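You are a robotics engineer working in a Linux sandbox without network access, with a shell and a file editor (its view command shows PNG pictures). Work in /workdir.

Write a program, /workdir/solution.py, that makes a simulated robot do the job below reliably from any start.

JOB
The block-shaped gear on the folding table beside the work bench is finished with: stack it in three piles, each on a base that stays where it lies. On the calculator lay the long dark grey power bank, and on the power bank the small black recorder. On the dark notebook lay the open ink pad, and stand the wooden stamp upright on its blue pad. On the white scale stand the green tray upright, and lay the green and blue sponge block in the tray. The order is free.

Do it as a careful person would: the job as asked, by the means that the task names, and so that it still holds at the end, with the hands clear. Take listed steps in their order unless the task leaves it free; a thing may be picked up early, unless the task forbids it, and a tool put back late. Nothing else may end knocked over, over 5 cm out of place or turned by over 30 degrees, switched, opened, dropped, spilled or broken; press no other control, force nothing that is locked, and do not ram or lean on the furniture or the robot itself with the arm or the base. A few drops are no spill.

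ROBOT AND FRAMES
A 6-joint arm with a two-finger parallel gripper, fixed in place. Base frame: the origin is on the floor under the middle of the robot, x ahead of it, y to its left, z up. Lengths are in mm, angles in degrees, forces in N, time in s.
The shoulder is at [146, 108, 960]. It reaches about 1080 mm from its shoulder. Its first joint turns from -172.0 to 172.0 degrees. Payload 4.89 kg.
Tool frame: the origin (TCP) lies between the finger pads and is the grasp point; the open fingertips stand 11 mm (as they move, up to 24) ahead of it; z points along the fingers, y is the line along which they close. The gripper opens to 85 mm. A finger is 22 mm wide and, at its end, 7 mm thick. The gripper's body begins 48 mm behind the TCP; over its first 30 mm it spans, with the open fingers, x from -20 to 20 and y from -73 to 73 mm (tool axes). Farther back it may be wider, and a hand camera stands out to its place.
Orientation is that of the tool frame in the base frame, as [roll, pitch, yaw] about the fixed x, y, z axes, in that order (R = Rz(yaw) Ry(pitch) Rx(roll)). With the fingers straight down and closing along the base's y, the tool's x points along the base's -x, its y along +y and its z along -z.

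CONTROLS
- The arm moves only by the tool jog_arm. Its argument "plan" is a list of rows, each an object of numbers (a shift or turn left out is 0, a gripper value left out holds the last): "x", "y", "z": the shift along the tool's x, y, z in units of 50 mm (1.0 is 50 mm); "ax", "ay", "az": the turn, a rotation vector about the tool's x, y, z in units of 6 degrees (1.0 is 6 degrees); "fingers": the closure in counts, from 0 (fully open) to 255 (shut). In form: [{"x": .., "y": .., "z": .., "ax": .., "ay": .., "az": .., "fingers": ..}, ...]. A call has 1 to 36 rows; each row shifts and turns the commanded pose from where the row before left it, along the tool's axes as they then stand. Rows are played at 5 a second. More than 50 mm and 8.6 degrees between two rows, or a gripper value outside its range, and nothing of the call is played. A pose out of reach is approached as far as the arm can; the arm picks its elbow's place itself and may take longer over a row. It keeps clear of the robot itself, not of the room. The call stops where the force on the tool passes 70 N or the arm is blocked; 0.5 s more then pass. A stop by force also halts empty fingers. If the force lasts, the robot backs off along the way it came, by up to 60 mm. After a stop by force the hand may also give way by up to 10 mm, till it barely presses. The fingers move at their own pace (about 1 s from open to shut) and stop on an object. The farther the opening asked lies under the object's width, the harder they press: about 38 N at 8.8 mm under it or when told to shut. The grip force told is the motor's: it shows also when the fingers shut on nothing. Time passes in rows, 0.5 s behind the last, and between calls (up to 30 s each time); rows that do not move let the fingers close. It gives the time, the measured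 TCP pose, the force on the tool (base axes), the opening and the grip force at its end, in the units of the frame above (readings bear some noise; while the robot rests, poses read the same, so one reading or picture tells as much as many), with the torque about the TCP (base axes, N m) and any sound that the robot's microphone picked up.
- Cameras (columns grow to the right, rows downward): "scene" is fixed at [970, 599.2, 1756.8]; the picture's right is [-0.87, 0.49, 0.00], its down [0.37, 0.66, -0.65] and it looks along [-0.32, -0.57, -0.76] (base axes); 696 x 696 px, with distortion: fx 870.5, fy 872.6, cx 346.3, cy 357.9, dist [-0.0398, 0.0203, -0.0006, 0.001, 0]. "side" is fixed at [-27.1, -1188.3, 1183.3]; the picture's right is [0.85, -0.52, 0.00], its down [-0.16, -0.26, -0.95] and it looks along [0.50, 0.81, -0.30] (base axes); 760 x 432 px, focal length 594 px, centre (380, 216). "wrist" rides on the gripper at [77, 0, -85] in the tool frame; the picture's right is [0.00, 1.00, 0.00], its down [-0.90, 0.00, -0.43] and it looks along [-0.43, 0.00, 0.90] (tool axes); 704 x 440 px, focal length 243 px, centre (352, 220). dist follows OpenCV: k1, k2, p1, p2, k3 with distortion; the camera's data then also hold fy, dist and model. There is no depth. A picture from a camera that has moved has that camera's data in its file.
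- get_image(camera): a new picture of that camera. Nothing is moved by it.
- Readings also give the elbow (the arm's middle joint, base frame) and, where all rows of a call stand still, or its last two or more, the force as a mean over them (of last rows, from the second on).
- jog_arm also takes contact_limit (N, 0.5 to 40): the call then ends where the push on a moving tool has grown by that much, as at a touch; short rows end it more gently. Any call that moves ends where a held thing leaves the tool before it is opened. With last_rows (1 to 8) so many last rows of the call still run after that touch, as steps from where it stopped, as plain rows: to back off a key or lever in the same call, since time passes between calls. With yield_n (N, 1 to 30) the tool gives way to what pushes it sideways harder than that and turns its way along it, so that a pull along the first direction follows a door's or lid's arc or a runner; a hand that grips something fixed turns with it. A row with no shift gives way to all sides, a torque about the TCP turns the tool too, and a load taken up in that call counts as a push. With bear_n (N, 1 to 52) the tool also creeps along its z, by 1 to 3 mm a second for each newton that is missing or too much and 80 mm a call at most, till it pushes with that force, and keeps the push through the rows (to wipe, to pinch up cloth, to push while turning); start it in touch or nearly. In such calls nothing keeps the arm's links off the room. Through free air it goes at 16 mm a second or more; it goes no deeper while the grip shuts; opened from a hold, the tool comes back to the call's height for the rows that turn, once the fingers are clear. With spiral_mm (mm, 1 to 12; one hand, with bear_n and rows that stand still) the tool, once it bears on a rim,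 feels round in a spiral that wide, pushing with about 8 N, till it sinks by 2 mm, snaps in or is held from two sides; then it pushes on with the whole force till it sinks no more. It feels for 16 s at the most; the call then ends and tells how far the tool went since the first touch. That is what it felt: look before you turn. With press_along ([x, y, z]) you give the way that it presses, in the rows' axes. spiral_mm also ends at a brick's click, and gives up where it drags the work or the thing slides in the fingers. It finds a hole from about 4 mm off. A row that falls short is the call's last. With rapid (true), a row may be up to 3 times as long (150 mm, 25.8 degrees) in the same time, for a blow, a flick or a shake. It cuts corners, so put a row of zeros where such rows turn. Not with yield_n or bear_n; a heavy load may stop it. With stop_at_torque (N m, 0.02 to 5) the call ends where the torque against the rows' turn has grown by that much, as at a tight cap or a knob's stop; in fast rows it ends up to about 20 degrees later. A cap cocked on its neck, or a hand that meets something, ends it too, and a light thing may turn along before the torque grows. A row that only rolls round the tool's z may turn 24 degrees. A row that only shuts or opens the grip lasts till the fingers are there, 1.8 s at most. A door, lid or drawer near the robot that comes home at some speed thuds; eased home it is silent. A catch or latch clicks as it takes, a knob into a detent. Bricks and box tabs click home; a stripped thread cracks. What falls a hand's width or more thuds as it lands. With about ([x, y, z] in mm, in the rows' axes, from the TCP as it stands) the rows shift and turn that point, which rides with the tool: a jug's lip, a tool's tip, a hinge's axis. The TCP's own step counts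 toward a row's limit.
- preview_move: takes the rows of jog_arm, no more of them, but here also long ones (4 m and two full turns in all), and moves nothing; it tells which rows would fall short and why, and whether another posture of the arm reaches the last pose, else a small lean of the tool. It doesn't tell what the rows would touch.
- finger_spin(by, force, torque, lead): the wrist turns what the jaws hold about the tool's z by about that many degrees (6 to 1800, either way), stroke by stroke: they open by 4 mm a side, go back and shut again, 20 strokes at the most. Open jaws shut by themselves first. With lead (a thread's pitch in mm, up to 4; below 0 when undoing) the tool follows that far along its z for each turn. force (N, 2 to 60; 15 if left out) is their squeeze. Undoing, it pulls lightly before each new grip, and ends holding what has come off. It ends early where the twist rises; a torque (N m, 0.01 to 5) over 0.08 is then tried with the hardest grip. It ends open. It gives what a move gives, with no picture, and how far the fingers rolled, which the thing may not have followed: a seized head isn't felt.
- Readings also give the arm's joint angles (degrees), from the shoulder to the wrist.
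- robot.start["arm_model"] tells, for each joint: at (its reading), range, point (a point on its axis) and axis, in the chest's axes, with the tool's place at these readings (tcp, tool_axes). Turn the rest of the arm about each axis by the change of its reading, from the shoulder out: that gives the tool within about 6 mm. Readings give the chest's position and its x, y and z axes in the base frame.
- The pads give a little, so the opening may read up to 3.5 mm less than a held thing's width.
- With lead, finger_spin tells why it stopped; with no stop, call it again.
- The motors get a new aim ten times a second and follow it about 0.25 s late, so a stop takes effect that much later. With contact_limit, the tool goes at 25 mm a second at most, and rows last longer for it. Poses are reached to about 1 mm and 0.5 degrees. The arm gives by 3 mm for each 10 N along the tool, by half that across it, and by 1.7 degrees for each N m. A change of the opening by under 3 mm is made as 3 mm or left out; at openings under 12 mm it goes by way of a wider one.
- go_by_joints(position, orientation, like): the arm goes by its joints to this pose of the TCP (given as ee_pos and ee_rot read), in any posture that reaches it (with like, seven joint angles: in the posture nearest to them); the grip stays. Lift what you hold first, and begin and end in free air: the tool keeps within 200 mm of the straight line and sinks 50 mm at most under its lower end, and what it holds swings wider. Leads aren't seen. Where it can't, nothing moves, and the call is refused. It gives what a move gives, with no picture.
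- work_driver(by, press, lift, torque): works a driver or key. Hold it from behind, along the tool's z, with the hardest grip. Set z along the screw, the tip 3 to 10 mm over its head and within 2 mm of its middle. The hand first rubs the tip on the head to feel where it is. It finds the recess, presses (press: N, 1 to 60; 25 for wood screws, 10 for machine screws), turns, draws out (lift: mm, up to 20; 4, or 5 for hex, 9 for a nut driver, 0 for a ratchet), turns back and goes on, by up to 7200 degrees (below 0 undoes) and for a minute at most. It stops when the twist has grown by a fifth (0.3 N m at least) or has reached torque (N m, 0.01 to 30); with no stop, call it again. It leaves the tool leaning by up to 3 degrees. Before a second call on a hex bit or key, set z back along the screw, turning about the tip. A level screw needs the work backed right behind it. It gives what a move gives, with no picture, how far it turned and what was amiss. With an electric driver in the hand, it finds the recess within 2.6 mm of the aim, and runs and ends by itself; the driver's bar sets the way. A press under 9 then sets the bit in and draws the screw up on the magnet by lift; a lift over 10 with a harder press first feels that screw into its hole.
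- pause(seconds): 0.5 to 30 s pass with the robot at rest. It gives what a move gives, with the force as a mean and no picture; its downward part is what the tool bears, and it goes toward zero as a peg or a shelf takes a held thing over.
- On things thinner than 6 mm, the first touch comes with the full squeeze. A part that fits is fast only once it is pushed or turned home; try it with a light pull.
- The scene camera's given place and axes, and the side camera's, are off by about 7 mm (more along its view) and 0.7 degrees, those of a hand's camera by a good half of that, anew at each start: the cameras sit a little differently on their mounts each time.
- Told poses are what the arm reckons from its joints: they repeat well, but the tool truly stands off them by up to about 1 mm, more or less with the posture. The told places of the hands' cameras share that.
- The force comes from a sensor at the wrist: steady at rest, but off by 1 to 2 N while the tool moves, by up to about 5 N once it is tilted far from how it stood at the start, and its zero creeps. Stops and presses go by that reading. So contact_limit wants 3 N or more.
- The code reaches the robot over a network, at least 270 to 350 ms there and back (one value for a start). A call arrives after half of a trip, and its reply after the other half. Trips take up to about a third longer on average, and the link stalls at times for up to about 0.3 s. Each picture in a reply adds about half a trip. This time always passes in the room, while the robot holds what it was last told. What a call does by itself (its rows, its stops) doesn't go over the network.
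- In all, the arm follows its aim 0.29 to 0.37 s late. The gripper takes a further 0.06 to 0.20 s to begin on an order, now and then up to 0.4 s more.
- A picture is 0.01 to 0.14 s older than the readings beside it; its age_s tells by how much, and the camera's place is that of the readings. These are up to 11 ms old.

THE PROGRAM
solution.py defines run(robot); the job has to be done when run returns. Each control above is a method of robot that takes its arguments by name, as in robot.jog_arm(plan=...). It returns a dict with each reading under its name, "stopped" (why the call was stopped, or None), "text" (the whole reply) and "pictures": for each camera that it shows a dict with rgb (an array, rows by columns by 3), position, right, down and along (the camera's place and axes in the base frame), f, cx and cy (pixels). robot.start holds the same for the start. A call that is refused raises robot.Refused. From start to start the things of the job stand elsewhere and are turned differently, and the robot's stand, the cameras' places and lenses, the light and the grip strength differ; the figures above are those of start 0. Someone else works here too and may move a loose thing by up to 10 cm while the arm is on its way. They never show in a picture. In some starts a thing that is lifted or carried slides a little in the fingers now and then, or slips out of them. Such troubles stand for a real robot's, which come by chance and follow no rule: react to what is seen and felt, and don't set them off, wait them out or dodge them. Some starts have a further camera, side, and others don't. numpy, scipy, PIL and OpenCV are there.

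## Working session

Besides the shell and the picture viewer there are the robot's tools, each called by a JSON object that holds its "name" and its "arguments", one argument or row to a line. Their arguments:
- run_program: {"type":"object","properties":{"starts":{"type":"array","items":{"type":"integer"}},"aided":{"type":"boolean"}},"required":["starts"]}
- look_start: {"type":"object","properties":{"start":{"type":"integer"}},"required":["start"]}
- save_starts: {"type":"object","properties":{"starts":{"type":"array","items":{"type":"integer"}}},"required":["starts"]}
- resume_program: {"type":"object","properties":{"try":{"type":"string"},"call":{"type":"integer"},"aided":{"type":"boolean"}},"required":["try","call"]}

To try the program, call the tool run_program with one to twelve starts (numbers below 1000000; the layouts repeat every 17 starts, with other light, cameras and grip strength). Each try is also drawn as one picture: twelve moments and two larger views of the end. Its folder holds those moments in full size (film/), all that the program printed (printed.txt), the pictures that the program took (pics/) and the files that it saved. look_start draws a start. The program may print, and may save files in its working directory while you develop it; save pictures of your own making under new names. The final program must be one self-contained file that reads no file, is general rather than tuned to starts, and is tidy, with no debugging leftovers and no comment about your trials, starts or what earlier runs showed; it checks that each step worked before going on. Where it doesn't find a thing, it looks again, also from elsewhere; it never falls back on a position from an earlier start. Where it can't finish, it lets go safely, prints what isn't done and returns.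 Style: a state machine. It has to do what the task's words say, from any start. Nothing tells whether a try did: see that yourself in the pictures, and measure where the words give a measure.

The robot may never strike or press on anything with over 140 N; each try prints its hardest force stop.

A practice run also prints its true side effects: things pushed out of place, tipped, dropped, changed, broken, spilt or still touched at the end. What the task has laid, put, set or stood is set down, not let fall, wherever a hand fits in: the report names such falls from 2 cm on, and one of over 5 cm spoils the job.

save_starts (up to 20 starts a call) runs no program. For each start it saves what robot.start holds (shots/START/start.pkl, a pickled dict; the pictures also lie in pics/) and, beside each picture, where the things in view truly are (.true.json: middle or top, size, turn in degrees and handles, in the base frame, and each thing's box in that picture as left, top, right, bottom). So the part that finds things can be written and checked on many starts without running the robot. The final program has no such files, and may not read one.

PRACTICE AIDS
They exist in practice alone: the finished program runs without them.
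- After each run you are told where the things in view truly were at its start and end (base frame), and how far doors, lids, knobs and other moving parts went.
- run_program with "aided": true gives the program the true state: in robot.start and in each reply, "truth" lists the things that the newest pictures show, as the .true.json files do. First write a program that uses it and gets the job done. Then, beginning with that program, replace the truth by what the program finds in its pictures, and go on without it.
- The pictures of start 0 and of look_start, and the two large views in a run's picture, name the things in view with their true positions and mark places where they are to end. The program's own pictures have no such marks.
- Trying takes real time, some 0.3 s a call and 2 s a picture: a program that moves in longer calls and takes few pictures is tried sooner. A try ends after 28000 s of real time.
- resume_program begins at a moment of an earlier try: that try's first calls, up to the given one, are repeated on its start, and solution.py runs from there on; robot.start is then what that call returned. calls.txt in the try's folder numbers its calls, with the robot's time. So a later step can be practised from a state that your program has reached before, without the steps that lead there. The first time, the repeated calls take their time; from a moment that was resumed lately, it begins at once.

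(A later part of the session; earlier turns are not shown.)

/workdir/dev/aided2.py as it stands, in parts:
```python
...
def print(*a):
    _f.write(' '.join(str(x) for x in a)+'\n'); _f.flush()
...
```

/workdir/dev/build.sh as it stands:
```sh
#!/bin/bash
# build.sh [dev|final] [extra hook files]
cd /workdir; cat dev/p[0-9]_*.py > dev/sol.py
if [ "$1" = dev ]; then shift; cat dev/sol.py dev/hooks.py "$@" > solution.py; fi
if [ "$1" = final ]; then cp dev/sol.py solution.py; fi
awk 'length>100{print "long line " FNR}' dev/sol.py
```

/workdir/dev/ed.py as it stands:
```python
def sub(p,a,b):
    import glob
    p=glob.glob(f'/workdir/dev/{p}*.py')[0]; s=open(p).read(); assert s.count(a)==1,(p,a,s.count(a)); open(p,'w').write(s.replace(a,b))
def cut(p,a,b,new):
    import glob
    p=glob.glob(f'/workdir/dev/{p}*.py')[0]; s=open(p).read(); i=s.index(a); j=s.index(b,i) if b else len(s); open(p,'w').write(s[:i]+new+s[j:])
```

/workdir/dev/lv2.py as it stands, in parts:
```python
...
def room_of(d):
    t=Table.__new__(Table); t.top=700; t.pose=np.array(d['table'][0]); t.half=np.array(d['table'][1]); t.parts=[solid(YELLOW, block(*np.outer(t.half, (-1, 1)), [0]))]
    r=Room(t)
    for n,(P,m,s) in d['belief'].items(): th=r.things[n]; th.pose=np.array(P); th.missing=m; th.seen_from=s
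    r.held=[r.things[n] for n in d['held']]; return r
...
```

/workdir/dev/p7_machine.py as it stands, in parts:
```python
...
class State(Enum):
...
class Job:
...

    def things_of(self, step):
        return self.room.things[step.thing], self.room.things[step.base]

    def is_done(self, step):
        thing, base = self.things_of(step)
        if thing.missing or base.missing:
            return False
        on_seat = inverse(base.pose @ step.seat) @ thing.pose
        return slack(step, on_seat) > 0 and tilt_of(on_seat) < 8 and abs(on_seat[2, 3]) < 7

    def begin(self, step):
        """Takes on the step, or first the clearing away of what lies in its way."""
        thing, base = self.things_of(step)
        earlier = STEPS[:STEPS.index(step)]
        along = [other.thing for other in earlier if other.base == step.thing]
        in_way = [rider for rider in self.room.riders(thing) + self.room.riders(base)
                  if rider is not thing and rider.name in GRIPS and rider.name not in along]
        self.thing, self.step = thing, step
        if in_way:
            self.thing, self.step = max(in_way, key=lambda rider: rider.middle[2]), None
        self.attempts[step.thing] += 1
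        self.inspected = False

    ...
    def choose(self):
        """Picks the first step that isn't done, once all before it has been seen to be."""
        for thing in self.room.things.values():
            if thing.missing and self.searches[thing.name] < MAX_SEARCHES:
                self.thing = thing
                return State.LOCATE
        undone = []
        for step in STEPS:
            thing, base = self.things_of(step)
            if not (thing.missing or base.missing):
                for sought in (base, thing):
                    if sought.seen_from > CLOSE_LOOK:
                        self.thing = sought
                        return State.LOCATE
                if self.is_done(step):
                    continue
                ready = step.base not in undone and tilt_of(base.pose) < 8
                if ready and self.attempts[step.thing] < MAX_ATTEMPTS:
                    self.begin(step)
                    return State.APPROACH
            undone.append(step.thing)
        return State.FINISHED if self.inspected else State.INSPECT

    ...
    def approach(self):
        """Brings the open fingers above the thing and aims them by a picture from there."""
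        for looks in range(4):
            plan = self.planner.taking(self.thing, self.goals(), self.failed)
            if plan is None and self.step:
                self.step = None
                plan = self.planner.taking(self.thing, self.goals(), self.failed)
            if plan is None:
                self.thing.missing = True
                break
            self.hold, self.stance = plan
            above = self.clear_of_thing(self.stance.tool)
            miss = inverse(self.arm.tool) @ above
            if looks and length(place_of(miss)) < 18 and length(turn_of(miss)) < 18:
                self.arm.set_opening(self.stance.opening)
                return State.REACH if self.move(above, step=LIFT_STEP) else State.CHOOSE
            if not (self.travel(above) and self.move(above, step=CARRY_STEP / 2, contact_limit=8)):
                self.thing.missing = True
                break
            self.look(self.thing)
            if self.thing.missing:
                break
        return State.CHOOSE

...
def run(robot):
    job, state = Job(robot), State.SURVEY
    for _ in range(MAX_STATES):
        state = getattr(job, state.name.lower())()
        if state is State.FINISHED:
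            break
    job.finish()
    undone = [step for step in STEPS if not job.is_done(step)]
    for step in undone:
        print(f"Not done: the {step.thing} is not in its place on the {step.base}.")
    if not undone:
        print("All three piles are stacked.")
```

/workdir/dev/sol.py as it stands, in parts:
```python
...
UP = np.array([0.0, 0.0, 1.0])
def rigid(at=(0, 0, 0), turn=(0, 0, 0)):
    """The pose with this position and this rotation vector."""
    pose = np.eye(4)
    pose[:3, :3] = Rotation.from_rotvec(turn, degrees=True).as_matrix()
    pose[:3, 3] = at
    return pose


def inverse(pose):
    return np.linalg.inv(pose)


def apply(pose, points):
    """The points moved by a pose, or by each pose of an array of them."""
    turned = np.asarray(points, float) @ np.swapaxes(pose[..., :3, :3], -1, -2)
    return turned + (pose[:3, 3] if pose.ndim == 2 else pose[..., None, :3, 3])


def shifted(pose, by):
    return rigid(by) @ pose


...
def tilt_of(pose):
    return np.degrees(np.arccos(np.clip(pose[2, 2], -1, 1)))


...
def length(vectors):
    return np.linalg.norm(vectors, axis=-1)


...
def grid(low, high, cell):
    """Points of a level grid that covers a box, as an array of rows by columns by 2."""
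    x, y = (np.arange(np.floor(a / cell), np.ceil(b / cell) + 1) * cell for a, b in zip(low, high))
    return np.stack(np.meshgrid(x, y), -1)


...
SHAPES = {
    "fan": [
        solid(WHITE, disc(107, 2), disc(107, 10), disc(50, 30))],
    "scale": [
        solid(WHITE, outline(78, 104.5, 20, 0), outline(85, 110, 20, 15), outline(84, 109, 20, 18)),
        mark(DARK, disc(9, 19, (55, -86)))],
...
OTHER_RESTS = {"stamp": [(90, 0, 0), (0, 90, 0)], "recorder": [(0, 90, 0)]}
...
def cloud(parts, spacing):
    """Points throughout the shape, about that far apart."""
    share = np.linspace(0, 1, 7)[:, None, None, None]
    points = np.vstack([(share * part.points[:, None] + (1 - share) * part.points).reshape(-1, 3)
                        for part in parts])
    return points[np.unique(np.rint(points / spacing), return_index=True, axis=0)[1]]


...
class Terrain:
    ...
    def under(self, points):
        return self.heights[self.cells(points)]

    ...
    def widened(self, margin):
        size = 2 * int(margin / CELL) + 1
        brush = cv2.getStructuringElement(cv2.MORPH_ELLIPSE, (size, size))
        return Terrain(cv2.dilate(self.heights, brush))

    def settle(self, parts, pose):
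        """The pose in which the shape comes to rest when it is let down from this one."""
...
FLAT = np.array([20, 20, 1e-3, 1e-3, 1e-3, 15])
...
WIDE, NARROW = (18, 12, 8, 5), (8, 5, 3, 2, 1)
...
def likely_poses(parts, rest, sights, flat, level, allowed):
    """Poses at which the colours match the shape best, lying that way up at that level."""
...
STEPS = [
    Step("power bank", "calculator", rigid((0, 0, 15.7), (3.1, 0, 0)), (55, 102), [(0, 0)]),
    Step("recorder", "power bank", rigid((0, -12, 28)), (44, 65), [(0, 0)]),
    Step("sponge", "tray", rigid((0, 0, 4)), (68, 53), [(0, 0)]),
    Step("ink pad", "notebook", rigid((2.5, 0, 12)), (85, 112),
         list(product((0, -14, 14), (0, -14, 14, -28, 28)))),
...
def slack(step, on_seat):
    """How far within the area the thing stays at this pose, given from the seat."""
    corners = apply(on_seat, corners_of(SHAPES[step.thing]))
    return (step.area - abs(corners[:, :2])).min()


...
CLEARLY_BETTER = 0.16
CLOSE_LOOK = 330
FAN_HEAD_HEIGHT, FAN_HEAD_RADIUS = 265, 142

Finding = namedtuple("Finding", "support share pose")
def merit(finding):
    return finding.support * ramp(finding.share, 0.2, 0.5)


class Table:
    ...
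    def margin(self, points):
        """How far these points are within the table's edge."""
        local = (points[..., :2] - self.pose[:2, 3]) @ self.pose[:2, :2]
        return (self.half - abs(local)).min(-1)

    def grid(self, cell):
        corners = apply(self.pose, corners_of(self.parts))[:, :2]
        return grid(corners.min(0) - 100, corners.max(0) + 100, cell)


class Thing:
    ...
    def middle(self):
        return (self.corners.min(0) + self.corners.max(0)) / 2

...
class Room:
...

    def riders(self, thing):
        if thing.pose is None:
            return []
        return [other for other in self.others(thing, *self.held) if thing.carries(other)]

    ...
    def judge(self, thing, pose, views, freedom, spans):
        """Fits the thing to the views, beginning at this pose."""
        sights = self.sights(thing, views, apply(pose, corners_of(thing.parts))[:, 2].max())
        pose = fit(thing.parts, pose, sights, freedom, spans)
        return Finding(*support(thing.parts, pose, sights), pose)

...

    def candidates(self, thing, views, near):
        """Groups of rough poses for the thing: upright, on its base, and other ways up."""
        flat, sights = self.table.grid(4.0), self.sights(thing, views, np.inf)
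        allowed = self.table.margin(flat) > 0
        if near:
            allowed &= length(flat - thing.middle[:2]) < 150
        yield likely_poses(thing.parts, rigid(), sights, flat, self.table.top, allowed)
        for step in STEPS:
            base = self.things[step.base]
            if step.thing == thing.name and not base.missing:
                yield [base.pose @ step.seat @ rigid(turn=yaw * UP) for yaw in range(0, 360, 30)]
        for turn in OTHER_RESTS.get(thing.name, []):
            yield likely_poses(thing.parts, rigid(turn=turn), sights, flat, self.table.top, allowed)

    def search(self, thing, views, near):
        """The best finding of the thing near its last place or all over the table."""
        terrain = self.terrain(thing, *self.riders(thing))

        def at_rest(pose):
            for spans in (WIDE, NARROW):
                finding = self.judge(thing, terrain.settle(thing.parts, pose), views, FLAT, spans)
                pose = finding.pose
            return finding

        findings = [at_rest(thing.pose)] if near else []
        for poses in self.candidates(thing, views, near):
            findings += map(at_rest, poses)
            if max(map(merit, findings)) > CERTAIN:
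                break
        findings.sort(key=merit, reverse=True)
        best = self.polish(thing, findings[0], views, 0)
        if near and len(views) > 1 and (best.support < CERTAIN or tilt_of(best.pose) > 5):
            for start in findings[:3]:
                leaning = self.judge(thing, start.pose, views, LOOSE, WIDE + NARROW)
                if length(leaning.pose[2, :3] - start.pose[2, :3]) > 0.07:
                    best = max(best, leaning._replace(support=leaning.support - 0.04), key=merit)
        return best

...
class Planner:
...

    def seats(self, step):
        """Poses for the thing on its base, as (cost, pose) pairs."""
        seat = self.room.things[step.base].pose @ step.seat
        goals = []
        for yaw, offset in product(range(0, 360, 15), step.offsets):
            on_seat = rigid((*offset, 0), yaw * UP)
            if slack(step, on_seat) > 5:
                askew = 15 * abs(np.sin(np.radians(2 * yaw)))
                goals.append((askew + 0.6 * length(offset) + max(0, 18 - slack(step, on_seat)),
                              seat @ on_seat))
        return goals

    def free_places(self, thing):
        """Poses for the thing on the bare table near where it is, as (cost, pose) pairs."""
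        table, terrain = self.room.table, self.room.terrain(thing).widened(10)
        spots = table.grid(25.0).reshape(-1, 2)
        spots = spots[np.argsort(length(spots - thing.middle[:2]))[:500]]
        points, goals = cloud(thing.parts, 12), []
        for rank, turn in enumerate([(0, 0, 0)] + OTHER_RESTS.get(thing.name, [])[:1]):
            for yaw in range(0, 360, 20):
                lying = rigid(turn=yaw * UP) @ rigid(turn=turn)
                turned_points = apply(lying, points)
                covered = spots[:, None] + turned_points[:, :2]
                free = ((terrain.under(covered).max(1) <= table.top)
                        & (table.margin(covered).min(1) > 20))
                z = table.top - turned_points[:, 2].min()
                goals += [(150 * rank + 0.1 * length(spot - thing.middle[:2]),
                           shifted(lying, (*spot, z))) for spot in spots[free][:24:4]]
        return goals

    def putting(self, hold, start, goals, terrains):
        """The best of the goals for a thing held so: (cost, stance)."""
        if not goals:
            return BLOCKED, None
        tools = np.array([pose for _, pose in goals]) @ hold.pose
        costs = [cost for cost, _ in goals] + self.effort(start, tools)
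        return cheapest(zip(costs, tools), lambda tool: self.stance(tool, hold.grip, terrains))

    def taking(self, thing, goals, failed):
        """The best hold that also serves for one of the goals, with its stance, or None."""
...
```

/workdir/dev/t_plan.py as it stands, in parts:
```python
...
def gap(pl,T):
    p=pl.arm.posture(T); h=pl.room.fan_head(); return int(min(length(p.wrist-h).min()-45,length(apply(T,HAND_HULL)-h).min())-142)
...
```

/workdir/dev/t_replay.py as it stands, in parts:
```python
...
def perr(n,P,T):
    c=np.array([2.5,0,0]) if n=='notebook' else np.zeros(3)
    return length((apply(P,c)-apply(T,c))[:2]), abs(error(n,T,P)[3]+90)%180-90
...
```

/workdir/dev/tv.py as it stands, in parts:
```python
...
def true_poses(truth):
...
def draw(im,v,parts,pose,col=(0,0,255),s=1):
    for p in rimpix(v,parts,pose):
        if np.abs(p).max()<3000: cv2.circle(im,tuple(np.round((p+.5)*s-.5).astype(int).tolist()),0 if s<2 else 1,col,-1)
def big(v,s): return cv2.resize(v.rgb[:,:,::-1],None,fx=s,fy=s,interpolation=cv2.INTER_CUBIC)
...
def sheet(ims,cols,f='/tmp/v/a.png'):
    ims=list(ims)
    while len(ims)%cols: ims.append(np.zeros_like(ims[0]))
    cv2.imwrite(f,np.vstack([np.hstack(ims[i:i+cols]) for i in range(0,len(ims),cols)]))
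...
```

```bash
cd /workdir; dev/ev2.sh runs/013_start3{5,6,7} | cut -c1-170 | head -90
```

```text
== runs/013_start35
[CARRY power] DROP power bank 0.96
  p9 power bank True 2 0.52 at [713, -24, 717.0] tilt 3 err [-1.1, 0.8, 0.2] yaw -0.3 tt 3
  p10 power bank True 3 0.55 at [713, -23, 717.0] tilt 3 err [-0.5, 1.1, 0.2] yaw -0.3 tt 3
[CARRY recorder] DROP recorder 0.71
  p19 recorder True 2 0.69 at [716, -66, 743.0] tilt 3 err [0.4, 0.5, 0.1] yaw -0.5 tt 3
[CARRY sponge] DROP sponge 0.67
  p28 sponge True 2 0.65 at [672, -255, 721.0] tilt 30 err [0.5, 0.6, -2.6] yaw nan tt None
[CARRY ink] DROP ink pad 0.75
  p38 ink pad True 2 0.57 at [732, 166, 718.0] tilt 0 err [-0.3, 1.9, 0.5] yaw -0.5 tt 0
[CARRY tray] DROP tray 0.58
  p54 tray True 2 0.77 at [589, 45, 700.0] tilt 0 err [-1.5, 1.6, 0.5] yaw -0.7 tt 0
  p56 sponge True 2 0.45 at [590, 47, 704.0] tilt 0 err [-0.4, 0.9, -0.5] yaw nan tt None
  p57 sponge True 3 0.48 at [590, 47, 704.0] tilt 0 err [0.3, 1, -0.5] yaw nan tt None
[CARRY tray] DROP tray 0.85
  p62 tray True 2 0.43 at [727, 151, 718.0] tilt 0 err [-0.1, -19.9, 0.5] yaw -0.1 tt 0
  p63 tray True 3 0.36 at [710, 158, 718.0] tilt 0 err [-16.6, -13.4, 0.5] yaw 88.8 tt 0
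[LOCATE sponge] p64 find sponge True 1 0.35 MISSING at [718.0, 162.0, 722.0] tilt 0 err [-11.7, -12.5, -0.5] yaw nan truetilt None
[LOCATE sponge] p65 find sponge True 2 0.35 MISSING at [718.0, 162.0, 722.0] tilt 0 err [-11.7, -12.5, -0.5] yaw nan truetilt None
[LOCATE sponge] p66 find sponge True 3 0.34 MISSING at [718.0, 162.0, 722.0] tilt 0 err [-11.7, -12.5, -0.5] yaw nan truetilt None
SURVEY sponge scale cpu 60
[SURVEY sponge] p70 find sponge False 4 0.33 MISSING at [717.0, 159.0, 722.0] tilt 0 err [-12.9, -15.6, -0.5] yaw nan truetilt Non
[LOCATE sponge] p71 find sponge True 1 0.32 MISSING at [717.0, 159.0, 722.0] tilt 0 err [-12.9, -15.6, -0.5] yaw nan truetilt None
[LOCATE sponge] p72 find sponge True 2 0.32 MISSING at [717.0, 159.0, 722.0] tilt 0 err [-12.9, -15.6, -0.5] yaw nan truetilt None
[LOCATE sponge] p73 find sponge True 3 0.30 MISSING at [717.0, 159.0, 722.0] tilt 0 err [-12.9, -15.6, -0.5] yaw nan truetilt None
SURVEY sponge scale cpu 66
[SURVEY sponge] p76 find sponge False 3 0.32 MISSING at [718.0, 161.0, 722.0] tilt 0 err [-12.0, -14.1, -0.5] yaw nan truetilt Non
[LOCATE sponge] p77 find sponge True 1 0.34 MISSING at [718.0, 161.0, 722.0] tilt 0 err [-12.0, -14.1, -0.5] yaw nan truetilt None
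[LOCATE sponge] p78 find sponge True 2 0.32 MISSING at [718.0, 161.0, 722.0] tilt 0 err [-12.0, -14.1, -0.5] yaw nan truetilt None
[LOCATE sponge] p79 find sponge True 3 0.32 MISSING at [718.0, 161.0, 722.0] tilt 0 err [-12.0, -14.1, -0.5] yaw nan truetilt None
SURVEY sponge scale cpu 73
[SURVEY sponge] p82 find sponge False 3 0.35 MISSING at [725.0, 166.0, 738.0] tilt 18 err [-4.2, -14.0, 14.7] yaw nan truetilt Non
  p86 tray True 2 0.39 at [742, 186, 718.0] tilt 0 err [14.7, 15.5, 0.5] yaw 89.4 tt 0
  p87 tray True 3 0.38 at [742, 187, 718.0] tilt 0 err [15.1, 15.7, 0.5] yaw 89.5 tt 0
== runs/013_start36
[CARRY power] DROP power bank 0.66
  p9 power bank True 2 0.62 at [656, -103, 710.0] tilt 8 err [0.7, 1.6, -1.1] yaw 0.1 tt 8
[CARRY recorder] DROP recorder 0.96
  p17 recorder True 2 0.71 at [736, -126, 743.0] tilt 3 err [1.7, 0.1, -0.5] yaw 0.1 tt 3
[CARRY sponge] DROP sponge 0.84
  p22 sponge True 2 0.44 at [717, -281, 729.0] tilt 21 err [-1.1, 21.2, 3.4] yaw nan tt None
  p23 sponge True 3 0.58 at [720, -301, 722.0] tilt 25 err [2.3, 0.7, -3.9] yaw nan tt None
[CARRY ink] DROP ink pad 0.95
  p33 ink pad True 2 0.61 at [890, 113, 715.0] tilt 2 err [-0.6, 2.2, -0.1] yaw -0.6 tt 2
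[CARRY tray] DROP tray 0.26
  p47 tray True 2 0.75 at [611, -185, 700.0] tilt 0 err [-0.9, 1.1, 0.5] yaw -0.9 tt 0
  p49 sponge True 2 0.54 at [611, -186, 704.0] tilt 0 err [-0.7, 1.9, -0.5] yaw nan tt None
  p50 sponge True 3 0.53 at [614, -186, 704.0] tilt 0 err [1.6, 1.6, -0.5] yaw nan tt None
[CARRY tray] DROP tray 0.89
  p59 tray True 2 0.70 at [704, 97, 718.0] tilt 0 err [0.1, 0.8, 0.5] yaw 0.1 tt 0
  p61 sponge True 2 0.59 at [704, 100, 722.0] tilt 0 err [0, 2.4, -0.5] yaw nan tt None
== runs/013_start37
[CARRY power] DROP power bank 0.62
  p8 power bank True 2 0.58 at [592, -108, 709.0] tilt 6 err [-0.1, 1.2, -1.4] yaw -0.3 tt 6
[CARRY recorder] DROP recorder 0.96
  p16 recorder True 2 0.67 at [691, -158, 743.0] tilt 3 err [1.4, 1.1, -0.6] yaw 0.8 tt 3
[CARRY sponge] DROP sponge 0.7
  p22 sponge True 2 0.69 at [657, -342, 729.0] tilt 28 err [-0.3, 1.2, -0.4] yaw nan tt None
[CARRY ink] DROP ink pad 0.76
  p31 ink pad True 2 0.56 at [672, 58, 718.0] tilt 0 err [0, -1.2, 0.5] yaw -0.1 tt 0
[CARRY ink] slip [841.8, 94.4, 763.0]
  p35 ink pad True 2 0.62 at [767, 74, 718.0] tilt 0 err [-1, -0.3, 0.5] yaw -0.3 tt 0
[CARRY tray] DROP tray 0.36
  p49 tray True 2 0.82 at [551, -176, 700.0] tilt 0 err [0.1, -0.9, 0.5] yaw 0.4 tt 0
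  p51 sponge True 2 0.58 at [551, -175, 704.0] tilt 0 err [-0.4, 0.1, -0.5] yaw nan tt None
[CARRY tray] DROP tray 0.94
  p56 tray True 2 0.39 at [655, 45, 718.0] tilt 0 err [-15.1, -15.4, 0.5] yaw -89.7 tt 0
  p57 tray True 3 0.38 at [655, 45, 718.0] tilt 0 err [-15.1, -15.5, 0.5] yaw -89.8 tt 0
  p62 tray True 2 0.38 at [685, 75, 718.0] tilt 0 err [14.7, 15.3, 0.5] yaw -89.7 tt 0
  p63 tray True 3 0.37 at [657, 42, 710.0] tilt 6 err [-13.7, -16.7, -7.6] yaw -90.0 tt 0
  p68 sponge True 2 0.59 at [672, 97, 734.0] tilt 11 err [0.5, 32.6, 11.2] yaw nan tt None
  p72 sponge True 2 0.55 at [670, 97, 733.0] tilt 21 err [-0.3, 28.5, 9.0] yaw nan tt None
[REACH sponge] CHANGE green parts tray [670, 59, 735] -> [670, 69, 735] 0
[REACH sponge] CHANGE sponge [670, 63, 738] -> [670, 74, 738] None
  p76 sponge True 2 0.43 at [650, 88, 730.0] tilt 7 err [-20.6, -15.8, 7.1] yaw nan tt None
[LOCATE sponge] p77 find sponge True 3 0.31 MISSING at [650.0, 88.0, 730.0] tilt 7 err [-20.6, -15.8, 7.1] yaw nan truetilt None
SURVEY sponge tray cpu 74
```

```bash
cd /workdir/dev; cat > t_case.py <<'E'
"""t_case.py RUN thing first last : replays a near search on these pictures, lists candidates"""
from t_replay import *
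os.chdir('/workdir')
run,n,a,b=sys.argv[1:5]; a,b=int(a),int(b); n=[x for x in SHAPES if x.startswith(n)][0]
R=rec(run); d=R[a-1]; r=room_of(d); th=r.things[n]; views=[vw(R[k-1]) for k in range(a,b+1)]; T=true_poses(R[b-1]['truth'])[n][0]
def show(l,P,f=None): print(f'{l:10}',P[:3,3].round(),f'tilt {tilt_of(P):.0f} err {perr(n,P,T)[0]:.0f} yaw {perr(n,P,T)[1]:.0f}',f'-> {merit(f):.2f} {f.pose[:3,3].round()} tilt {tilt_of(f.pose):.0f} err {perr(n,f.pose,T)[0]:.0f} yaw {perr(n,f.pose,T)[1]:.0f}' if f else '')
print({m:(t.missing,t.pose[:3,3].round().tolist()) for m,t in r.things.items() if t.missing or t in r.riders(th)})
show('true',T,r.judge(th,T,views,FLAT,NARROW))
terrain=r.terrain(th,*r.riders(th))
def at_rest(pose):
    for spans in (WIDE,NARROW):
        f=r.judge(th,terrain.settle(th.parts,pose),views,FLAT,spans); pose=f.pose
    return f
show('prior',th.pose,at_rest(th.pose))
for i,g in enumerate(r.candidates(th,views,True)):
    for P in g[:6]: show(f'group {i}',P,at_rest(P))
f=r.search(th,views,True); show('search',f.pose,f)
ims=[]
for v in views:
    im=big(v,1); draw(im,v,th.parts,f.pose,(0,0,255)); draw(im,v,th.parts,T,(255,0,255)); ims.append(im)
sheet(ims,2)
E
python t_case.py 013_start37 tray 55 56; python t_case.py 013_start34 tray 85 86;  python t_case.py 013_start35 tray 61 62
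```

```text
{'tray': (True, [700.0, 88.0, 718.0]), 'sponge': (False, [700.0, 87.0, 722.0])}
true       [670.  60. 718.] tilt 0 err 0 yaw 0 -> 0.76 [669.  59. 718.] tilt 0 err 1 yaw 0
prior      [700.  88. 718.] tilt 0 err 41 yaw 1 -> 0.12 [702. 103. 718.] tilt 0 err 53 yaw 1
group 0    [668.  40. 700.] tilt 0 err 20 yaw -89 -> 0.38 [655.  45. 718.] tilt 0 err 22 yaw -90
group 0    [668.  40. 700.] tilt 0 err 20 yaw -89 -> 0.38 [655.  45. 718.] tilt 0 err 22 yaw -90
group 0    [668.  80. 700.] tilt 0 err 20 yaw -89 -> 0.38 [655.  74. 718.] tilt 0 err 21 yaw -89
group 0    [668.  80. 700.] tilt 0 err 20 yaw -89 -> 0.38 [655.  74. 718.] tilt 0 err 21 yaw -89
group 1    [700.  88. 718.] tilt 0 err 41 yaw -89 -> 0.36 [685.  74. 718.] tilt 0 err 20 yaw -90
group 1    [700.  88. 718.] tilt 0 err 41 yaw -59 -> 0.17 [694.  86. 718.] tilt 0 err 35 yaw -71
group 1    [700.  88. 718.] tilt 0 err 41 yaw -29 -> 0.15 [691.  86. 718.] tilt 0 err 33 yaw -30
group 1    [700.  88. 718.] tilt 0 err 41 yaw 1 -> 0.11 [702. 103. 718.] tilt 0 err 53 yaw 2
group 1    [700.  88. 718.] tilt 0 err 41 yaw 31 -> 0.13 [695.  85. 718.] tilt 0 err 35 yaw 40
group 1    [700.  88. 718.] tilt 0 err 41 yaw 61 -> 0.12 [696.  91. 718.] tilt 0 err 41 yaw 65
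search     [655.  45. 718.] tilt 0 err 22 yaw -90 -> 0.38 [655.  45. 718.] tilt 0 err 22 yaw -90
{'tray': (True, [681.0, 26.0, 719.0]), 'sponge': (False, [672.0, 10.0, 723.0])}
true       [724. -57. 718.] tilt 0 err 0 yaw 0 -> 0.69 [723. -58. 718.] tilt 0 err 1 yaw -1
prior      [681.  26. 719.] tilt 1 err 94 yaw -1 -> 0.06 [682.  26. 719.] tilt 1 err 93 yaw 6
group 0    [724. -80. 700.] tilt 0 err 23 yaw 89 -> 0.24 [733. -71. 717.] tilt 14 err 17 yaw 88
group 0    [724. -80. 700.] tilt 0 err 23 yaw 89 -> 0.17 [727. -73. 717.] tilt 3 err 16 yaw 90
group 0    [724. -40. 700.] tilt 0 err 17 yaw 89 -> 0.33 [708. -40. 719.] tilt 3 err 23 yaw 90
group 0    [724. -40. 700.] tilt 0 err 17 yaw 89 -> 0.33 [708. -40. 719.] tilt 3 err 23 yaw 90
group 1    [698. 136. 718.] tilt 0 err 195 yaw 89 -> 0.08 [691. 145. 718.] tilt 0 err 205 yaw 89
group 1    [698. 136. 718.] tilt 0 err 195 yaw -61 -> 0.04 [696. 132. 718.] tilt 0 err 191 yaw -68
group 1    [698. 136. 718.] tilt 0 err 195 yaw -31 -> 0.04 [699. 131. 718.] tilt 0 err 190 yaw -34
group 1    [698. 136. 718.] tilt 0 err 195 yaw -1 -> 0.07 [710. 130. 718.] tilt 0 err 188 yaw -1
group 1    [698. 136. 718.] tilt 0 err 195 yaw 29 -> 0.04 [697. 131. 718.] tilt 0 err 190 yaw 35
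group 1    [698. 136. 718.] tilt 0 err 195 yaw 59 -> 0.03 [698. 137. 718.] tilt 0 err 196 yaw 61
search     [708. -40. 719.] tilt 3 err 23 yaw 90 -> 0.33 [708. -40. 719.] tilt 3 err 23 yaw 90
{'tray': (True, [750.0, 190.0, 718.0]), 'sponge': (False, [749.0, 193.0, 722.0])}
true       [727. 171. 718.] tilt 0 err 0 yaw 0 -> 0.69 [727. 172. 718.] tilt 0 err 1 yaw -0
prior      [750. 190. 718.] tilt 0 err 30 yaw -1 -> 0.30 [756. 173. 718.] tilt 0 err 29 yaw 0
group 0    [724. 148. 700.] tilt 0 err 23 yaw 89 -> 0.34 [711. 158. 718.] tilt 0 err 21 yaw 89
group 0    [724. 148. 700.] tilt 0 err 23 yaw 89 -> 0.34 [711. 158. 718.] tilt 0 err 21 yaw 89
group 0    [724. 152. 700.] tilt 0 err 19 yaw 5 -> 0.42 [727. 151. 718.] tilt 0 err 20 yaw -0
group 0    [724. 152. 700.] tilt 0 err 19 yaw 5 -> 0.41 [727. 151. 718.] tilt 0 err 20 yaw -0
group 1    [750. 189. 718.] tilt 0 err 30 yaw 89 -> 0.41 [741. 187. 718.] tilt 0 err 21 yaw 90
group 1    [750. 189. 718.] tilt 0 err 30 yaw -61 -> 0.18 [753. 181. 718.] tilt 0 err 28 yaw -57
group 1    [750. 189. 718.] tilt 0 err 30 yaw -31 -> 0.18 [747. 184. 718.] tilt 0 err 24 yaw -28
group 1    [750. 189. 718.] tilt 0 err 30 yaw -1 -> 0.30 [756. 173. 718.] tilt 0 err 29 yaw 0
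group 1    [750. 189. 718.] tilt 0 err 30 yaw 29 -> 0.18 [747. 182. 718.] tilt 0 err 23 yaw 28
group 1    [750. 189. 718.] tilt 0 err 30 yaw 59 -> 0.17 [745. 183. 718.] tilt 0 err 22 yaw 51
search     [727. 151. 718.] tilt 0 err 20 yaw -0 -> 0.42 [727. 151. 718.] tilt 0 err 20 yaw -0
```

View /tmp/v/a.png

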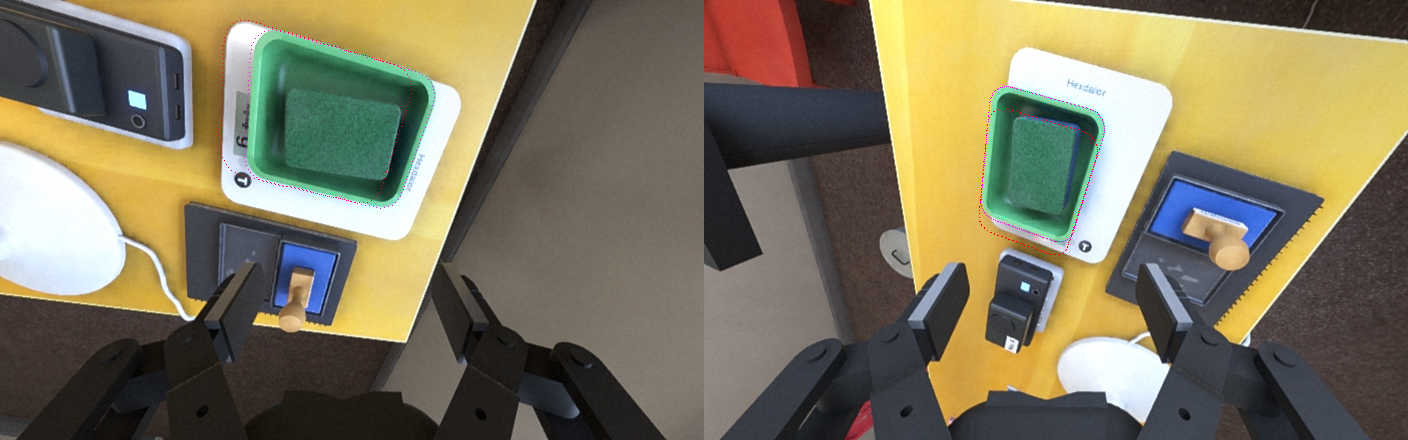

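```bash
cd /workdir/dev; python - <<'E'
from ed import *
cut('p4','    def candidates(self','    def search(self','''    def candidates(self, thing, views, near):
        """Groups of rough poses for the thing: upright, on its base, and other ways up."""
        flat, sights = self.table.grid(4.0), self.sights(thing, views, np.inf)
        allowed = self.table.margin(flat) > 0
        if near:
            allowed &= length(flat - thing.middle[:2]) < 150
        for level in self.table.top + np.array(LEVELS):
            yield likely_poses(thing.parts, rigid(), sights, flat, level, allowed)
        for step in STEPS:
            base = self.things[step.base]
            if step.thing == thing.name and not base.missing:
                yield [base.pose @ step.seat @ rigid(turn=yaw * UP) for yaw in range(0, 360, 30)]
        for turn, level in product(OTHER_RESTS.get(thing.name, []), LEVELS[:2]):
            rest = rigid(turn=turn)
            yield likely_poses(thing.parts, rest, sights, flat, self.table.top + level, allowed)

''')
sub('p4','CLOSE_LOOK = 330\n','CLOSE_LOOK = 330\nLEVELS = (0, 18, 36)\n')
E
bash build.sh; python t_case.py 013_start37 tray 55 56; python t_case.py 013_start34 tray 85 86;  python t_case.py 013_start35 tray 61 62
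```

```text
{'tray': (True, [700.0, 88.0, 718.0]), 'sponge': (False, [700.0, 87.0, 722.0])}
true       [670.  60. 718.] tilt 0 err 0 yaw 0 -> 0.76 [669.  59. 718.] tilt 0 err 1 yaw 0
prior      [700.  88. 718.] tilt 0 err 41 yaw 1 -> 0.12 [702. 103. 718.] tilt 0 err 53 yaw 1
group 0    [668.  40. 700.] tilt 0 err 20 yaw -89 -> 0.38 [655.  45. 718.] tilt 0 err 22 yaw -90
group 0    [668.  40. 700.] tilt 0 err 20 yaw -89 -> 0.38 [655.  45. 718.] tilt 0 err 22 yaw -90
group 0    [668.  80. 700.] tilt 0 err 20 yaw -89 -> 0.38 [655.  74. 718.] tilt 0 err 21 yaw -89
group 0    [668.  80. 700.] tilt 0 err 20 yaw -89 -> 0.38 [655.  74. 718.] tilt 0 err 21 yaw -89
group 1    [668.  60. 718.] tilt 0 err 2 yaw -5 -> 0.76 [669.  59. 718.] tilt 0 err 1 yaw 0
group 1    [668.  60. 718.] tilt 0 err 2 yaw -5 -> 0.76 [669.  59. 718.] tilt 0 err 1 yaw 0
group 1    [668.  44. 718.] tilt 0 err 16 yaw -89 -> 0.38 [655.  45. 718.] tilt 0 err 22 yaw -90
group 1    [668.  44. 718.] tilt 0 err 16 yaw -89 -> 0.38 [655.  45. 718.] tilt 0 err 22 yaw -90
group 2    [672.  60. 736.] tilt 0 err 2 yaw 7 -> 0.76 [669.  59. 718.] tilt 0 err 1 yaw 0
group 2    [672.  60. 736.] tilt 0 err 2 yaw 7 -> 0.76 [669.  59. 718.] tilt 0 err 1 yaw 0
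group 2    [672.  48. 736.] tilt 0 err 12 yaw -89 -> 0.38 [684.  44. 718.] tilt 0 err 21 yaw -90
group 2    [672.  48. 736.] tilt 0 err 12 yaw -89 -> 0.39 [684.  44. 718.] tilt 0 err 21 yaw -90
group 3    [700.  88. 718.] tilt 0 err 41 yaw -89 -> 0.36 [685.  74. 718.] tilt 0 err 20 yaw -90
group 3    [700.  88. 718.] tilt 0 err 41 yaw -59 -> 0.17 [694.  86. 718.] tilt 0 err 35 yaw -71
group 3    [700.  88. 718.] tilt 0 err 41 yaw -29 -> 0.15 [691.  86. 718.] tilt 0 err 33 yaw -30
group 3    [700.  88. 718.] tilt 0 err 41 yaw 1 -> 0.11 [702. 103. 718.] tilt 0 err 53 yaw 2
group 3    [700.  88. 718.] tilt 0 err 41 yaw 31 -> 0.13 [695.  85. 718.] tilt 0 err 35 yaw 40
group 3    [700.  88. 718.] tilt 0 err 41 yaw 61 -> 0.12 [696.  91. 718.] tilt 0 err 41 yaw 65
search     [669.  59. 718.] tilt 0 err 1 yaw 0 -> 0.76 [669.  59. 718.] tilt 0 err 1 yaw 0
{'tray': (True, [681.0, 26.0, 719.0]), 'sponge': (False, [672.0, 10.0, 723.0])}
true       [724. -57. 718.] tilt 0 err 0 yaw 0 -> 0.69 [723. -58. 718.] tilt 0 err 1 yaw -1
prior      [681.  26. 719.] tilt 1 err 94 yaw -1 -> 0.06 [682.  26. 719.] tilt 1 err 93 yaw 6
group 0    [724. -80. 700.] tilt 0 err 23 yaw 89 -> 0.24 [733. -71. 717.] tilt 14 err 17 yaw 88
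group 0    [724. -80. 700.] tilt 0 err 23 yaw 89 -> 0.17 [727. -73. 717.] tilt 3 err 16 yaw 90
group 0    [724. -40. 700.] tilt 0 err 17 yaw 89 -> 0.33 [708. -40. 719.] tilt 3 err 23 yaw 90
group 0    [724. -40. 700.] tilt 0 err 17 yaw 89 -> 0.33 [708. -40. 719.] tilt 3 err 23 yaw 90
group 1    [724. -56. 718.] tilt 0 err 1 yaw 5 -> 0.68 [723. -58. 718.] tilt 3 err 1 yaw -0
group 1    [724. -56. 718.] tilt 0 err 1 yaw 5 -> 0.68 [723. -58. 718.] tilt 3 err 1 yaw -0
group 1    [724. -76. 718.] tilt 0 err 19 yaw 89 -> 0.24 [734. -72. 717.] tilt 14 err 18 yaw 85
group 1    [724. -76. 718.] tilt 0 err 19 yaw 89 -> 0.24 [733. -71. 717.] tilt 14 err 17 yaw 90
group 2    [720. -56. 736.] tilt 0 err 4 yaw 5 -> 0.68 [723. -58. 718.] tilt 3 err 1 yaw -0
group 2    [720. -56. 736.] tilt 0 err 4 yaw 5 -> 0.68 [723. -58. 718.] tilt 3 err 1 yaw -0
group 2    [732. -60. 736.] tilt 0 err 9 yaw -31 -> 0.68 [723. -58. 718.] tilt 3 err 1 yaw -0
group 2    [732. -60. 736.] tilt 0 err 9 yaw -31 -> 0.68 [723. -58. 718.] tilt 3 err 1 yaw -0
group 3    [698. 136. 718.] tilt 0 err 195 yaw 89 -> 0.08 [691. 145. 718.] tilt 0 err 205 yaw 89
group 3    [698. 136. 718.] tilt 0 err 195 yaw -61 -> 0.04 [696. 132. 718.] tilt 0 err 191 yaw -68
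group 3    [698. 136. 718.] tilt 0 err 195 yaw -31 -> 0.04 [699. 131. 718.] tilt 0 err 190 yaw -34
group 3    [698. 136. 718.] tilt 0 err 195 yaw -1 -> 0.07 [710. 130. 718.] tilt 0 err 188 yaw -1
group 3    [698. 136. 718.] tilt 0 err 195 yaw 29 -> 0.04 [697. 131. 718.] tilt 0 err 190 yaw 35
group 3    [698. 136. 718.] tilt 0 err 195 yaw 59 -> 0.03 [698. 137. 718.] tilt 0 err 196 yaw 61
search     [723. -58. 718.] tilt 3 err 1 yaw -0 -> 0.68 [723. -58. 718.] tilt 3 err 1 yaw -0
{'tray': (True, [750.0, 190.0, 718.0]), 'sponge': (False, [749.0, 193.0, 722.0])}
true       [727. 171. 718.] tilt 0 err 0 yaw 0 -> 0.69 [727. 172. 718.] tilt 0 err 1 yaw -0
prior      [750. 190. 718.] tilt 0 err 30 yaw -1 -> 0.30 [756. 173. 718.] tilt 0 err 29 yaw 0
group 0    [724. 148. 700.] tilt 0 err 23 yaw 89 -> 0.34 [711. 158. 718.] tilt 0 err 21 yaw 89
group 0    [724. 148. 700.] tilt 0 err 23 yaw 89 -> 0.34 [711. 158. 718.] tilt 0 err 21 yaw 89
group 0    [724. 152. 700.] tilt 0 err 19 yaw 5 -> 0.42 [727. 151. 718.] tilt 0 err 20 yaw -0
group 0    [724. 152. 700.] tilt 0 err 19 yaw 5 -> 0.41 [727. 151. 718.] tilt 0 err 20 yaw -0
group 1    [728. 172. 718.] tilt 0 err 1 yaw 5 -> 0.69 [727. 172. 718.] tilt 0 err 1 yaw -0
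group 1    [728. 172. 718.] tilt 0 err 1 yaw 5 -> 0.69 [727. 172. 718.] tilt 0 err 1 yaw -0
group 1    [728. 160. 718.] tilt 0 err 11 yaw 89 -> 0.34 [711. 158. 718.] tilt 0 err 21 yaw 89
group 1    [728. 160. 718.] tilt 0 err 11 yaw 89 -> 0.35 [711. 158. 718.] tilt 0 err 21 yaw 89
group 2    [728. 176. 736.] tilt 0 err 5 yaw -7 -> 0.69 [727. 172. 718.] tilt 0 err 1 yaw -0
group 2    [728. 176. 736.] tilt 0 err 5 yaw -7 -> 0.69 [727. 172. 718.] tilt 0 err 1 yaw -0
group 2    [728. 164. 736.] tilt 0 err 7 yaw 89 -> 0.34 [711. 158. 718.] tilt 0 err 21 yaw 89
group 2    [728. 164. 736.] tilt 0 err 7 yaw 89 -> 0.35 [711. 158. 718.] tilt 0 err 21 yaw 89
group 3    [750. 189. 718.] tilt 0 err 30 yaw 89 -> 0.41 [741. 187. 718.] tilt 0 err 21 yaw 90
group 3    [750. 189. 718.] tilt 0 err 30 yaw -61 -> 0.18 [753. 181. 718.] tilt 0 err 28 yaw -57
group 3    [750. 189. 718.] tilt 0 err 30 yaw -31 -> 0.18 [747. 184. 718.] tilt 0 err 24 yaw -28
group 3    [750. 189. 718.] tilt 0 err 30 yaw -1 -> 0.30 [756. 173. 718.] tilt 0 err 29 yaw 0
group 3    [750. 189. 718.] tilt 0 err 30 yaw 29 -> 0.18 [747. 182. 718.] tilt 0 err 23 yaw 28
group 3    [750. 189. 718.] tilt 0 err 30 yaw 59 -> 0.17 [745. 183. 718.] tilt 0 err 22 yaw 51
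search     [727. 172. 718.] tilt 0 err 1 yaw -0 -> 0.69 [727. 172. 718.] tilt 0 err 1 yaw -0
```

```bash
cd /workdir/dev; python - <<'E'
from ed import *
cut('p6','    def seats(self','    def putting(self','''    def seats(self, step):
        """Poses for the thing on its base where nothing lies, as (cost, pose) pairs."""
        thing, base = self.room.things_of(step)
        terrain = self.room.terrain(thing, base, *self.room.riders(thing))
        points, goals = cloud(thing.parts, 8), []
        for yaw, offset in product(range(0, 360, 15), step.offsets):
            on_seat = rigid((*offset, 0), yaw * UP)
            pose, spare = base.pose @ step.seat @ on_seat, slack(step, on_seat)
            if spare > 5 and terrain.gap(apply(pose, points)) > -4:
                askew = 15 * abs(np.sin(np.radians(2 * yaw)))
                goals.append((askew + 0.6 * length(offset) + max(0, 18 - spare), pose))
        return goals

    def free_places(self, thing):
        """Poses for the thing on the bare table near where it is, as (cost, pose) pairs."""
        table, terrain = self.room.table, self.room.terrain(thing, *self.room.riders(thing))
        spots = table.grid(25.0).reshape(-1, 2)
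        spots = spots[np.argsort(length(spots - thing.middle[:2]))[:500]]
        rests = zip((0, 150), [(0, 0, 0)] + OTHER_RESTS.get(thing.name, []))
        spaces = [(0, terrain.widened(36)), (30, terrain.widened(10))]
        points, goals = cloud(thing.parts, 12), []
        for (awkward, turn), (tight, space), yaw in product(rests, spaces, range(0, 360, 20)):
            lying = rigid(turn=yaw * UP) @ rigid(turn=turn)
            body = apply(lying, points)
            covered = spots[:, None] + body[:, :2]
            free = (space.under(covered).max(1) <= table.top) & (table.margin(covered).min(1) > 20)
            goals += [(awkward + tight + 0.1 * length(spot - thing.middle[:2]),
                       shifted(lying, (*spot, table.top - body[:, 2].min())))
                      for spot in spots[free][:24:4]]
        return goals

''')
sub('p4','''    def riders(self, thing):''','''    def things_of(self, step):
        return self.things[step.thing], self.things[step.base]

    def is_done(self, step):
        thing, base = self.things_of(step)
        if thing.missing or base.missing:
            return False
        on_seat = inverse(base.pose @ step.seat) @ thing.pose
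        return slack(step, on_seat) > 0 and tilt_of(on_seat) < 8 and abs(on_seat[2, 3]) < 7

    def riders(self, thing):''')
cut('p7','    def things_of(self','    def begin(self','''    def plan(self):
        return self.planner.taking(self.thing, self.goals(), self.failed)

    def hindrance(self):
        """The loose thing but for which the step could be planned, else the step's own thing."""
        for step in STEPS:
            other = self.room.things[step.thing]
            if other not in self.room.things_of(self.step) and not self.room.is_done(step):
                pose, other.pose = other.pose, None
                plan = self.plan()
                other.pose = pose
                if plan:
                    return other
        return self.thing

''')
import re
s=open('p7_machine.py').read()
s=s.replace('self.things_of(','self.room.things_of(').replace('self.is_done(','self.room.is_done(').replace('job.is_done(','job.room.is_done(')
open('p7_machine.py','w').write(s)
sub('p7','''            plan = self.planner.taking(self.thing, self.goals(), self.failed)
            if plan is None and self.step:
                self.step = None
                plan = self.planner.taking(self.thing, self.goals(), self.failed)
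            if plan is None:''','''            plan = self.plan()
            if plan is None and self.step:
                self.thing, self.step = self.hindrance(), None
                return State.APPROACH
            if plan is None:''')
E
bash build.sh; grep -n "is_done\|things_of" hooks.py drop.py t_*.py; cat hooks.py t_plan.py
```

```text
hooks.py:59:        a,b=j.things_of(st)
hooks.py:60:        if a.pose is not None and b.pose is not None: o=inverse(b.pose@st.seat)@a.pose; _p('  ',st.thing,j.is_done(st),f'slack {slack(st,o):.1f} tilt {tilt_of(o):.1f} dz {o[2,3]:.1f}',_err(a))


# ---------------------------------------------------------------- practice logging
import time as _time, json as _json, pickle as _pickle, traceback as _tb
_f=open('out.txt','w'); _T={}; _J=[]; _N=[0,0]; _log=open('log.jsonl','w')
_NAMES={'calculator':'calculator','notebook':'notebook','power bank':'power bank','recorder':'small recorder','ink pad':'ink pad','stamp':'rubber stamp','tray':'green parts tray','sponge':'sponge','scale':'kitchen scale pan_top'}
def _p(*a): _f.write(' '.join(str(x) for x in a)+'\n'); _f.flush()
def _r(v,n=1): return np.round(np.asarray(v,float),n).tolist()
def _err(th):
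    t=_T.get(_NAMES.get(th.name))
    if th.pose is None: return 'nopose'
    s=f'at {_r(th.pose[:3,3],0)} tilt {tilt_of(th.pose):.0f}'
    if t is None: return s
    c=corners_of(th.parts); c=apply(th.pose,(c.min(0)+c.max(0))/2)
    if th.name=='scale': return s+f" err {_r(apply(th.pose,(0,18,18))-t['top'])}"
    if th.name=='notebook': c=apply(th.pose,(0,0,6))
    y=np.degrees(np.arctan2(th.pose[1,0],th.pose[0,0]))-t.get('yaw',np.nan)
    return s+f" err {_r(c-t['centre'])} yaw {(y+90)%180-90:.1f} truetilt {t.get('tilt')}"
class _Robot:
    def __init__(s,r): s.r=r; s.start=r.start; s.Refused=r.Refused; s.last=r.start
    def jog_arm(s,plan,**k):
        r=s.last=s.r.jog_arm(plan=plan,**k); _N[0]+=1
        _p(f"    #{_N[0]} jog {len(plan)}",k or '',plan[0].get('fingers',''),r['ee_pos'],r['ee_rot'],'F',r['ft_force'],'w',r['width'],r['grasp_force'],'t',r['t'],r['stopped'] or '',r.get('sound','')); return r
    def get_image(s,camera):
        r=s.r.get_image(camera=camera); _N[0]+=1; _N[1]+=1
        for t in r.get('truth',[]):
            k=t['name']+('_top' if 'top' in t else '')
            if k in _T and 'centre' in t and k in _NAMES.values() and length(np.subtract(t['centre'],_T[k]['centre']))>4 and k not in [_NAMES[h.name] for h in _J[0].room.held]: _p('    CHANGE',k,_T[k]['centre'],'->',t['centre'],t.get('tilt'))
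            _T[k]=t
        _p(f"    #{_N[0]} picture {_N[1]}")
        j=_J[0]
        for h in j.room.held: _p('      held',h.name,_err(h))
        _log.write(_json.dumps(dict(tag='x',cam=camera,truth=r.get('truth',[]),pos=s.last['ee_pos'],rot=s.last['ee_rot'],width=s.last['width'],t=s.last['t'],call=_N[0],held=[h.name for h in j.room.held],mount=None if j.mount is None else j.mount.tolist(),table=[j.room.table.pose.tolist(),j.room.table.half.tolist()],belief={n:[t.pose.tolist(),bool(t.missing),min(t.seen_from,9999)] for n,t in j.room.things.items() if t.pose is not None}))+'\n'); _log.flush()
        return r
def _wrap(cls,name,after,before=None):
    old=getattr(cls,name)
    def new(*a,**k):
        if before: before(*a,**k)
        r=old(*a,**k); after(r,*a,**k); return r
    setattr(cls,name,new)
_S={}
_wrap(Room,'judge',lambda r,s,th,*a:_S.setdefault(th.name,[]).append(f'{r.support:.2f}/{r.share:.2f}'))
def _upd(r,s,view,focus=None):
    for n,v in _S.items():
        t=s.things[n]
        if len(v)>1 or t is focus: _p('      ','*' if t is focus else ' ',n,v[0],max(v[1:] or ['']),'MISSING' if t.missing else '',_err(t),f'from {t.seen_from:.0f}')
_wrap(Room,'update',_upd,lambda *a,**k:_S.clear())
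_wrap(Room,'find',lambda r,s,th,views,near:_p('       find',th.name,near,len(views),f'{r:.2f}','MISSING' if th.missing else '',_err(th)))
_wrap(Planner,'taking',lambda r,s,th,*a:_p('       taking',th.name,r and (_r(r[0].pose[:3,3]),_r(s.arm.coordinates(r[1].tool)),r[1].opening)))
for _s in State:
    if _s is not State.FINISHED: _wrap(Job,_s.name.lower(),lambda *a:0,lambda j,_s=_s:_p(_s.name,j.thing and j.thing.name,j.step and j.step.base,f'cpu {_time.process_time():.0f}') if _s is not State.CHOOSE else 0)
_wrap(Job,'__init__',lambda r,j,*a:_J.append(j))
_run=run
def run(robot):
    try: _run(_Robot(robot))
    except Exception: _p(_tb.format_exc()); raise
    j=_J[0]; _p('END',dict(j.attempts),dict(j.searches),_N,f'cpu {_time.process_time():.0f}'); print('END',dict(j.attempts),dict(j.searches),_N)
    for st in STEPS:
        a,b=j.things_of(st)
        if a.pose is not None and b.pose is not None: o=inverse(b.pose@st.seat)@a.pose; _p('  ',st.thing,j.is_done(st),f'slack {slack(st,o):.1f} tilt {tilt_of(o):.1f} dz {o[2,3]:.1f}',_err(a))
from tv import *
import time
class R_: pass
def world(s):
    d=pickle.load(open(f'/workdir/shots/{s}/start.pkl','rb')); TP={}
    for f in glob.glob(f'/workdir/shots/{s}/pics/*.true.json'): TP.update(true_poses(json.load(open(f))['things']))
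    r=R_(); r.start=d; arm=Arm(r); t=Table.__new__(Table); t.top=700; t.half=np.array([275,530.]); t.pose=rigid([*TP['tray'][0][:2,3]+49,700],(0,0,6)); t.parts=[solid(YELLOW, block(*np.outer(t.half, (-1, 1)), [0]))]
    room=Room(t); TP['fan']=(rigid([*TP['tray'][0][:2,3]+(192,78),700]),0)
    for n,(P,_) in TP.items(): P=P.copy(); P[2,3]=700; room.things[n].pose=P; room.things[n].missing=False
    return arm,room,Planner(arm,room)
def put(arm,T): arm.reading=dict(ee_pos=T[:3,3],ee_rot=Rotation.from_matrix(T[:3,:3]).as_euler('xyz',degrees=True),width=85)
def gap(pl,T):
    p=pl.arm.posture(T); h=pl.room.fan_head(); return int(min(length(p.wrist-h).min()-45,length(apply(T,HAND_HULL)-h).min())-142)
def topview(room):
    H=room.terrain().heights; im=cv2.applyColorMap(np.clip((H-700)*3+40,0,255).astype(np.uint8),cv2.COLORMAP_BONE)
    cv2.polylines(im,[np.int32([((apply(room.table.pose,corners_of(room.table.parts))[[0,1,3,2],1::-1])+1400)/2])],True,(0,255,255)); return im
if __name__=='__main__':
  ims=[]
  for s in map(int,sys.argv[1:]):
    arm,room,pl=world(s); out=[]; t0=time.time(); im=topview(room)
    for k,st in enumerate(STEPS):
        th=room.things[st.thing]; goals=pl.seats(st); r=pl.taking(th,goals,[])
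        if r is None: out.append(st.thing+' NONE'); continue
        hold,stn=r; c1=pl.stance(stn.tool,hold.grip,pl.surroundings(th))[0]; room.held=[th]+room.riders(th); put(arm,stn.tool); ters=pl.surroundings()
        c,g=pl.putting(hold,stn.tool,goals,ters); c2=pl.stance(g.tool,hold.grip,ters)[0]
        arm.reading['width']=hold.grip.width; path=pl.route(g.tool); P=np.array(path)@inverse(hold.pose)
        cv2.polylines(im,[np.int32((P[:,1::-1,3]+1400)/2)],False,[(0,0,255),(0,255,0),(255,0,0),(255,0,255),(0,165,255),(255,255,0)][k])
        out.append(f'{st.thing[:5]} c{c1:.0f}/{c2:.0f} t{180-tilt_of(stn.tool):.0f} r{arm.posture(g.tool).reach:.0f} g{min(gap(pl,stn.tool),gap(pl,g.tool))}/{min(gap(pl,T) for T in path)} z{P[:,2,3].max()-700:.0f}')
        D=g.tool@inverse(stn.tool)
        for h in room.held: h.pose=D@h.pose
        room.held=[]; put(arm,g.tool)
    print(s,' | '.join(out),round(time.time()-t0,1))
    ims.append(cv2.addWeighted(im,.7,topview(room),.3,0)[900:1290,280:900])
  sheet(ims[:6],3)
```

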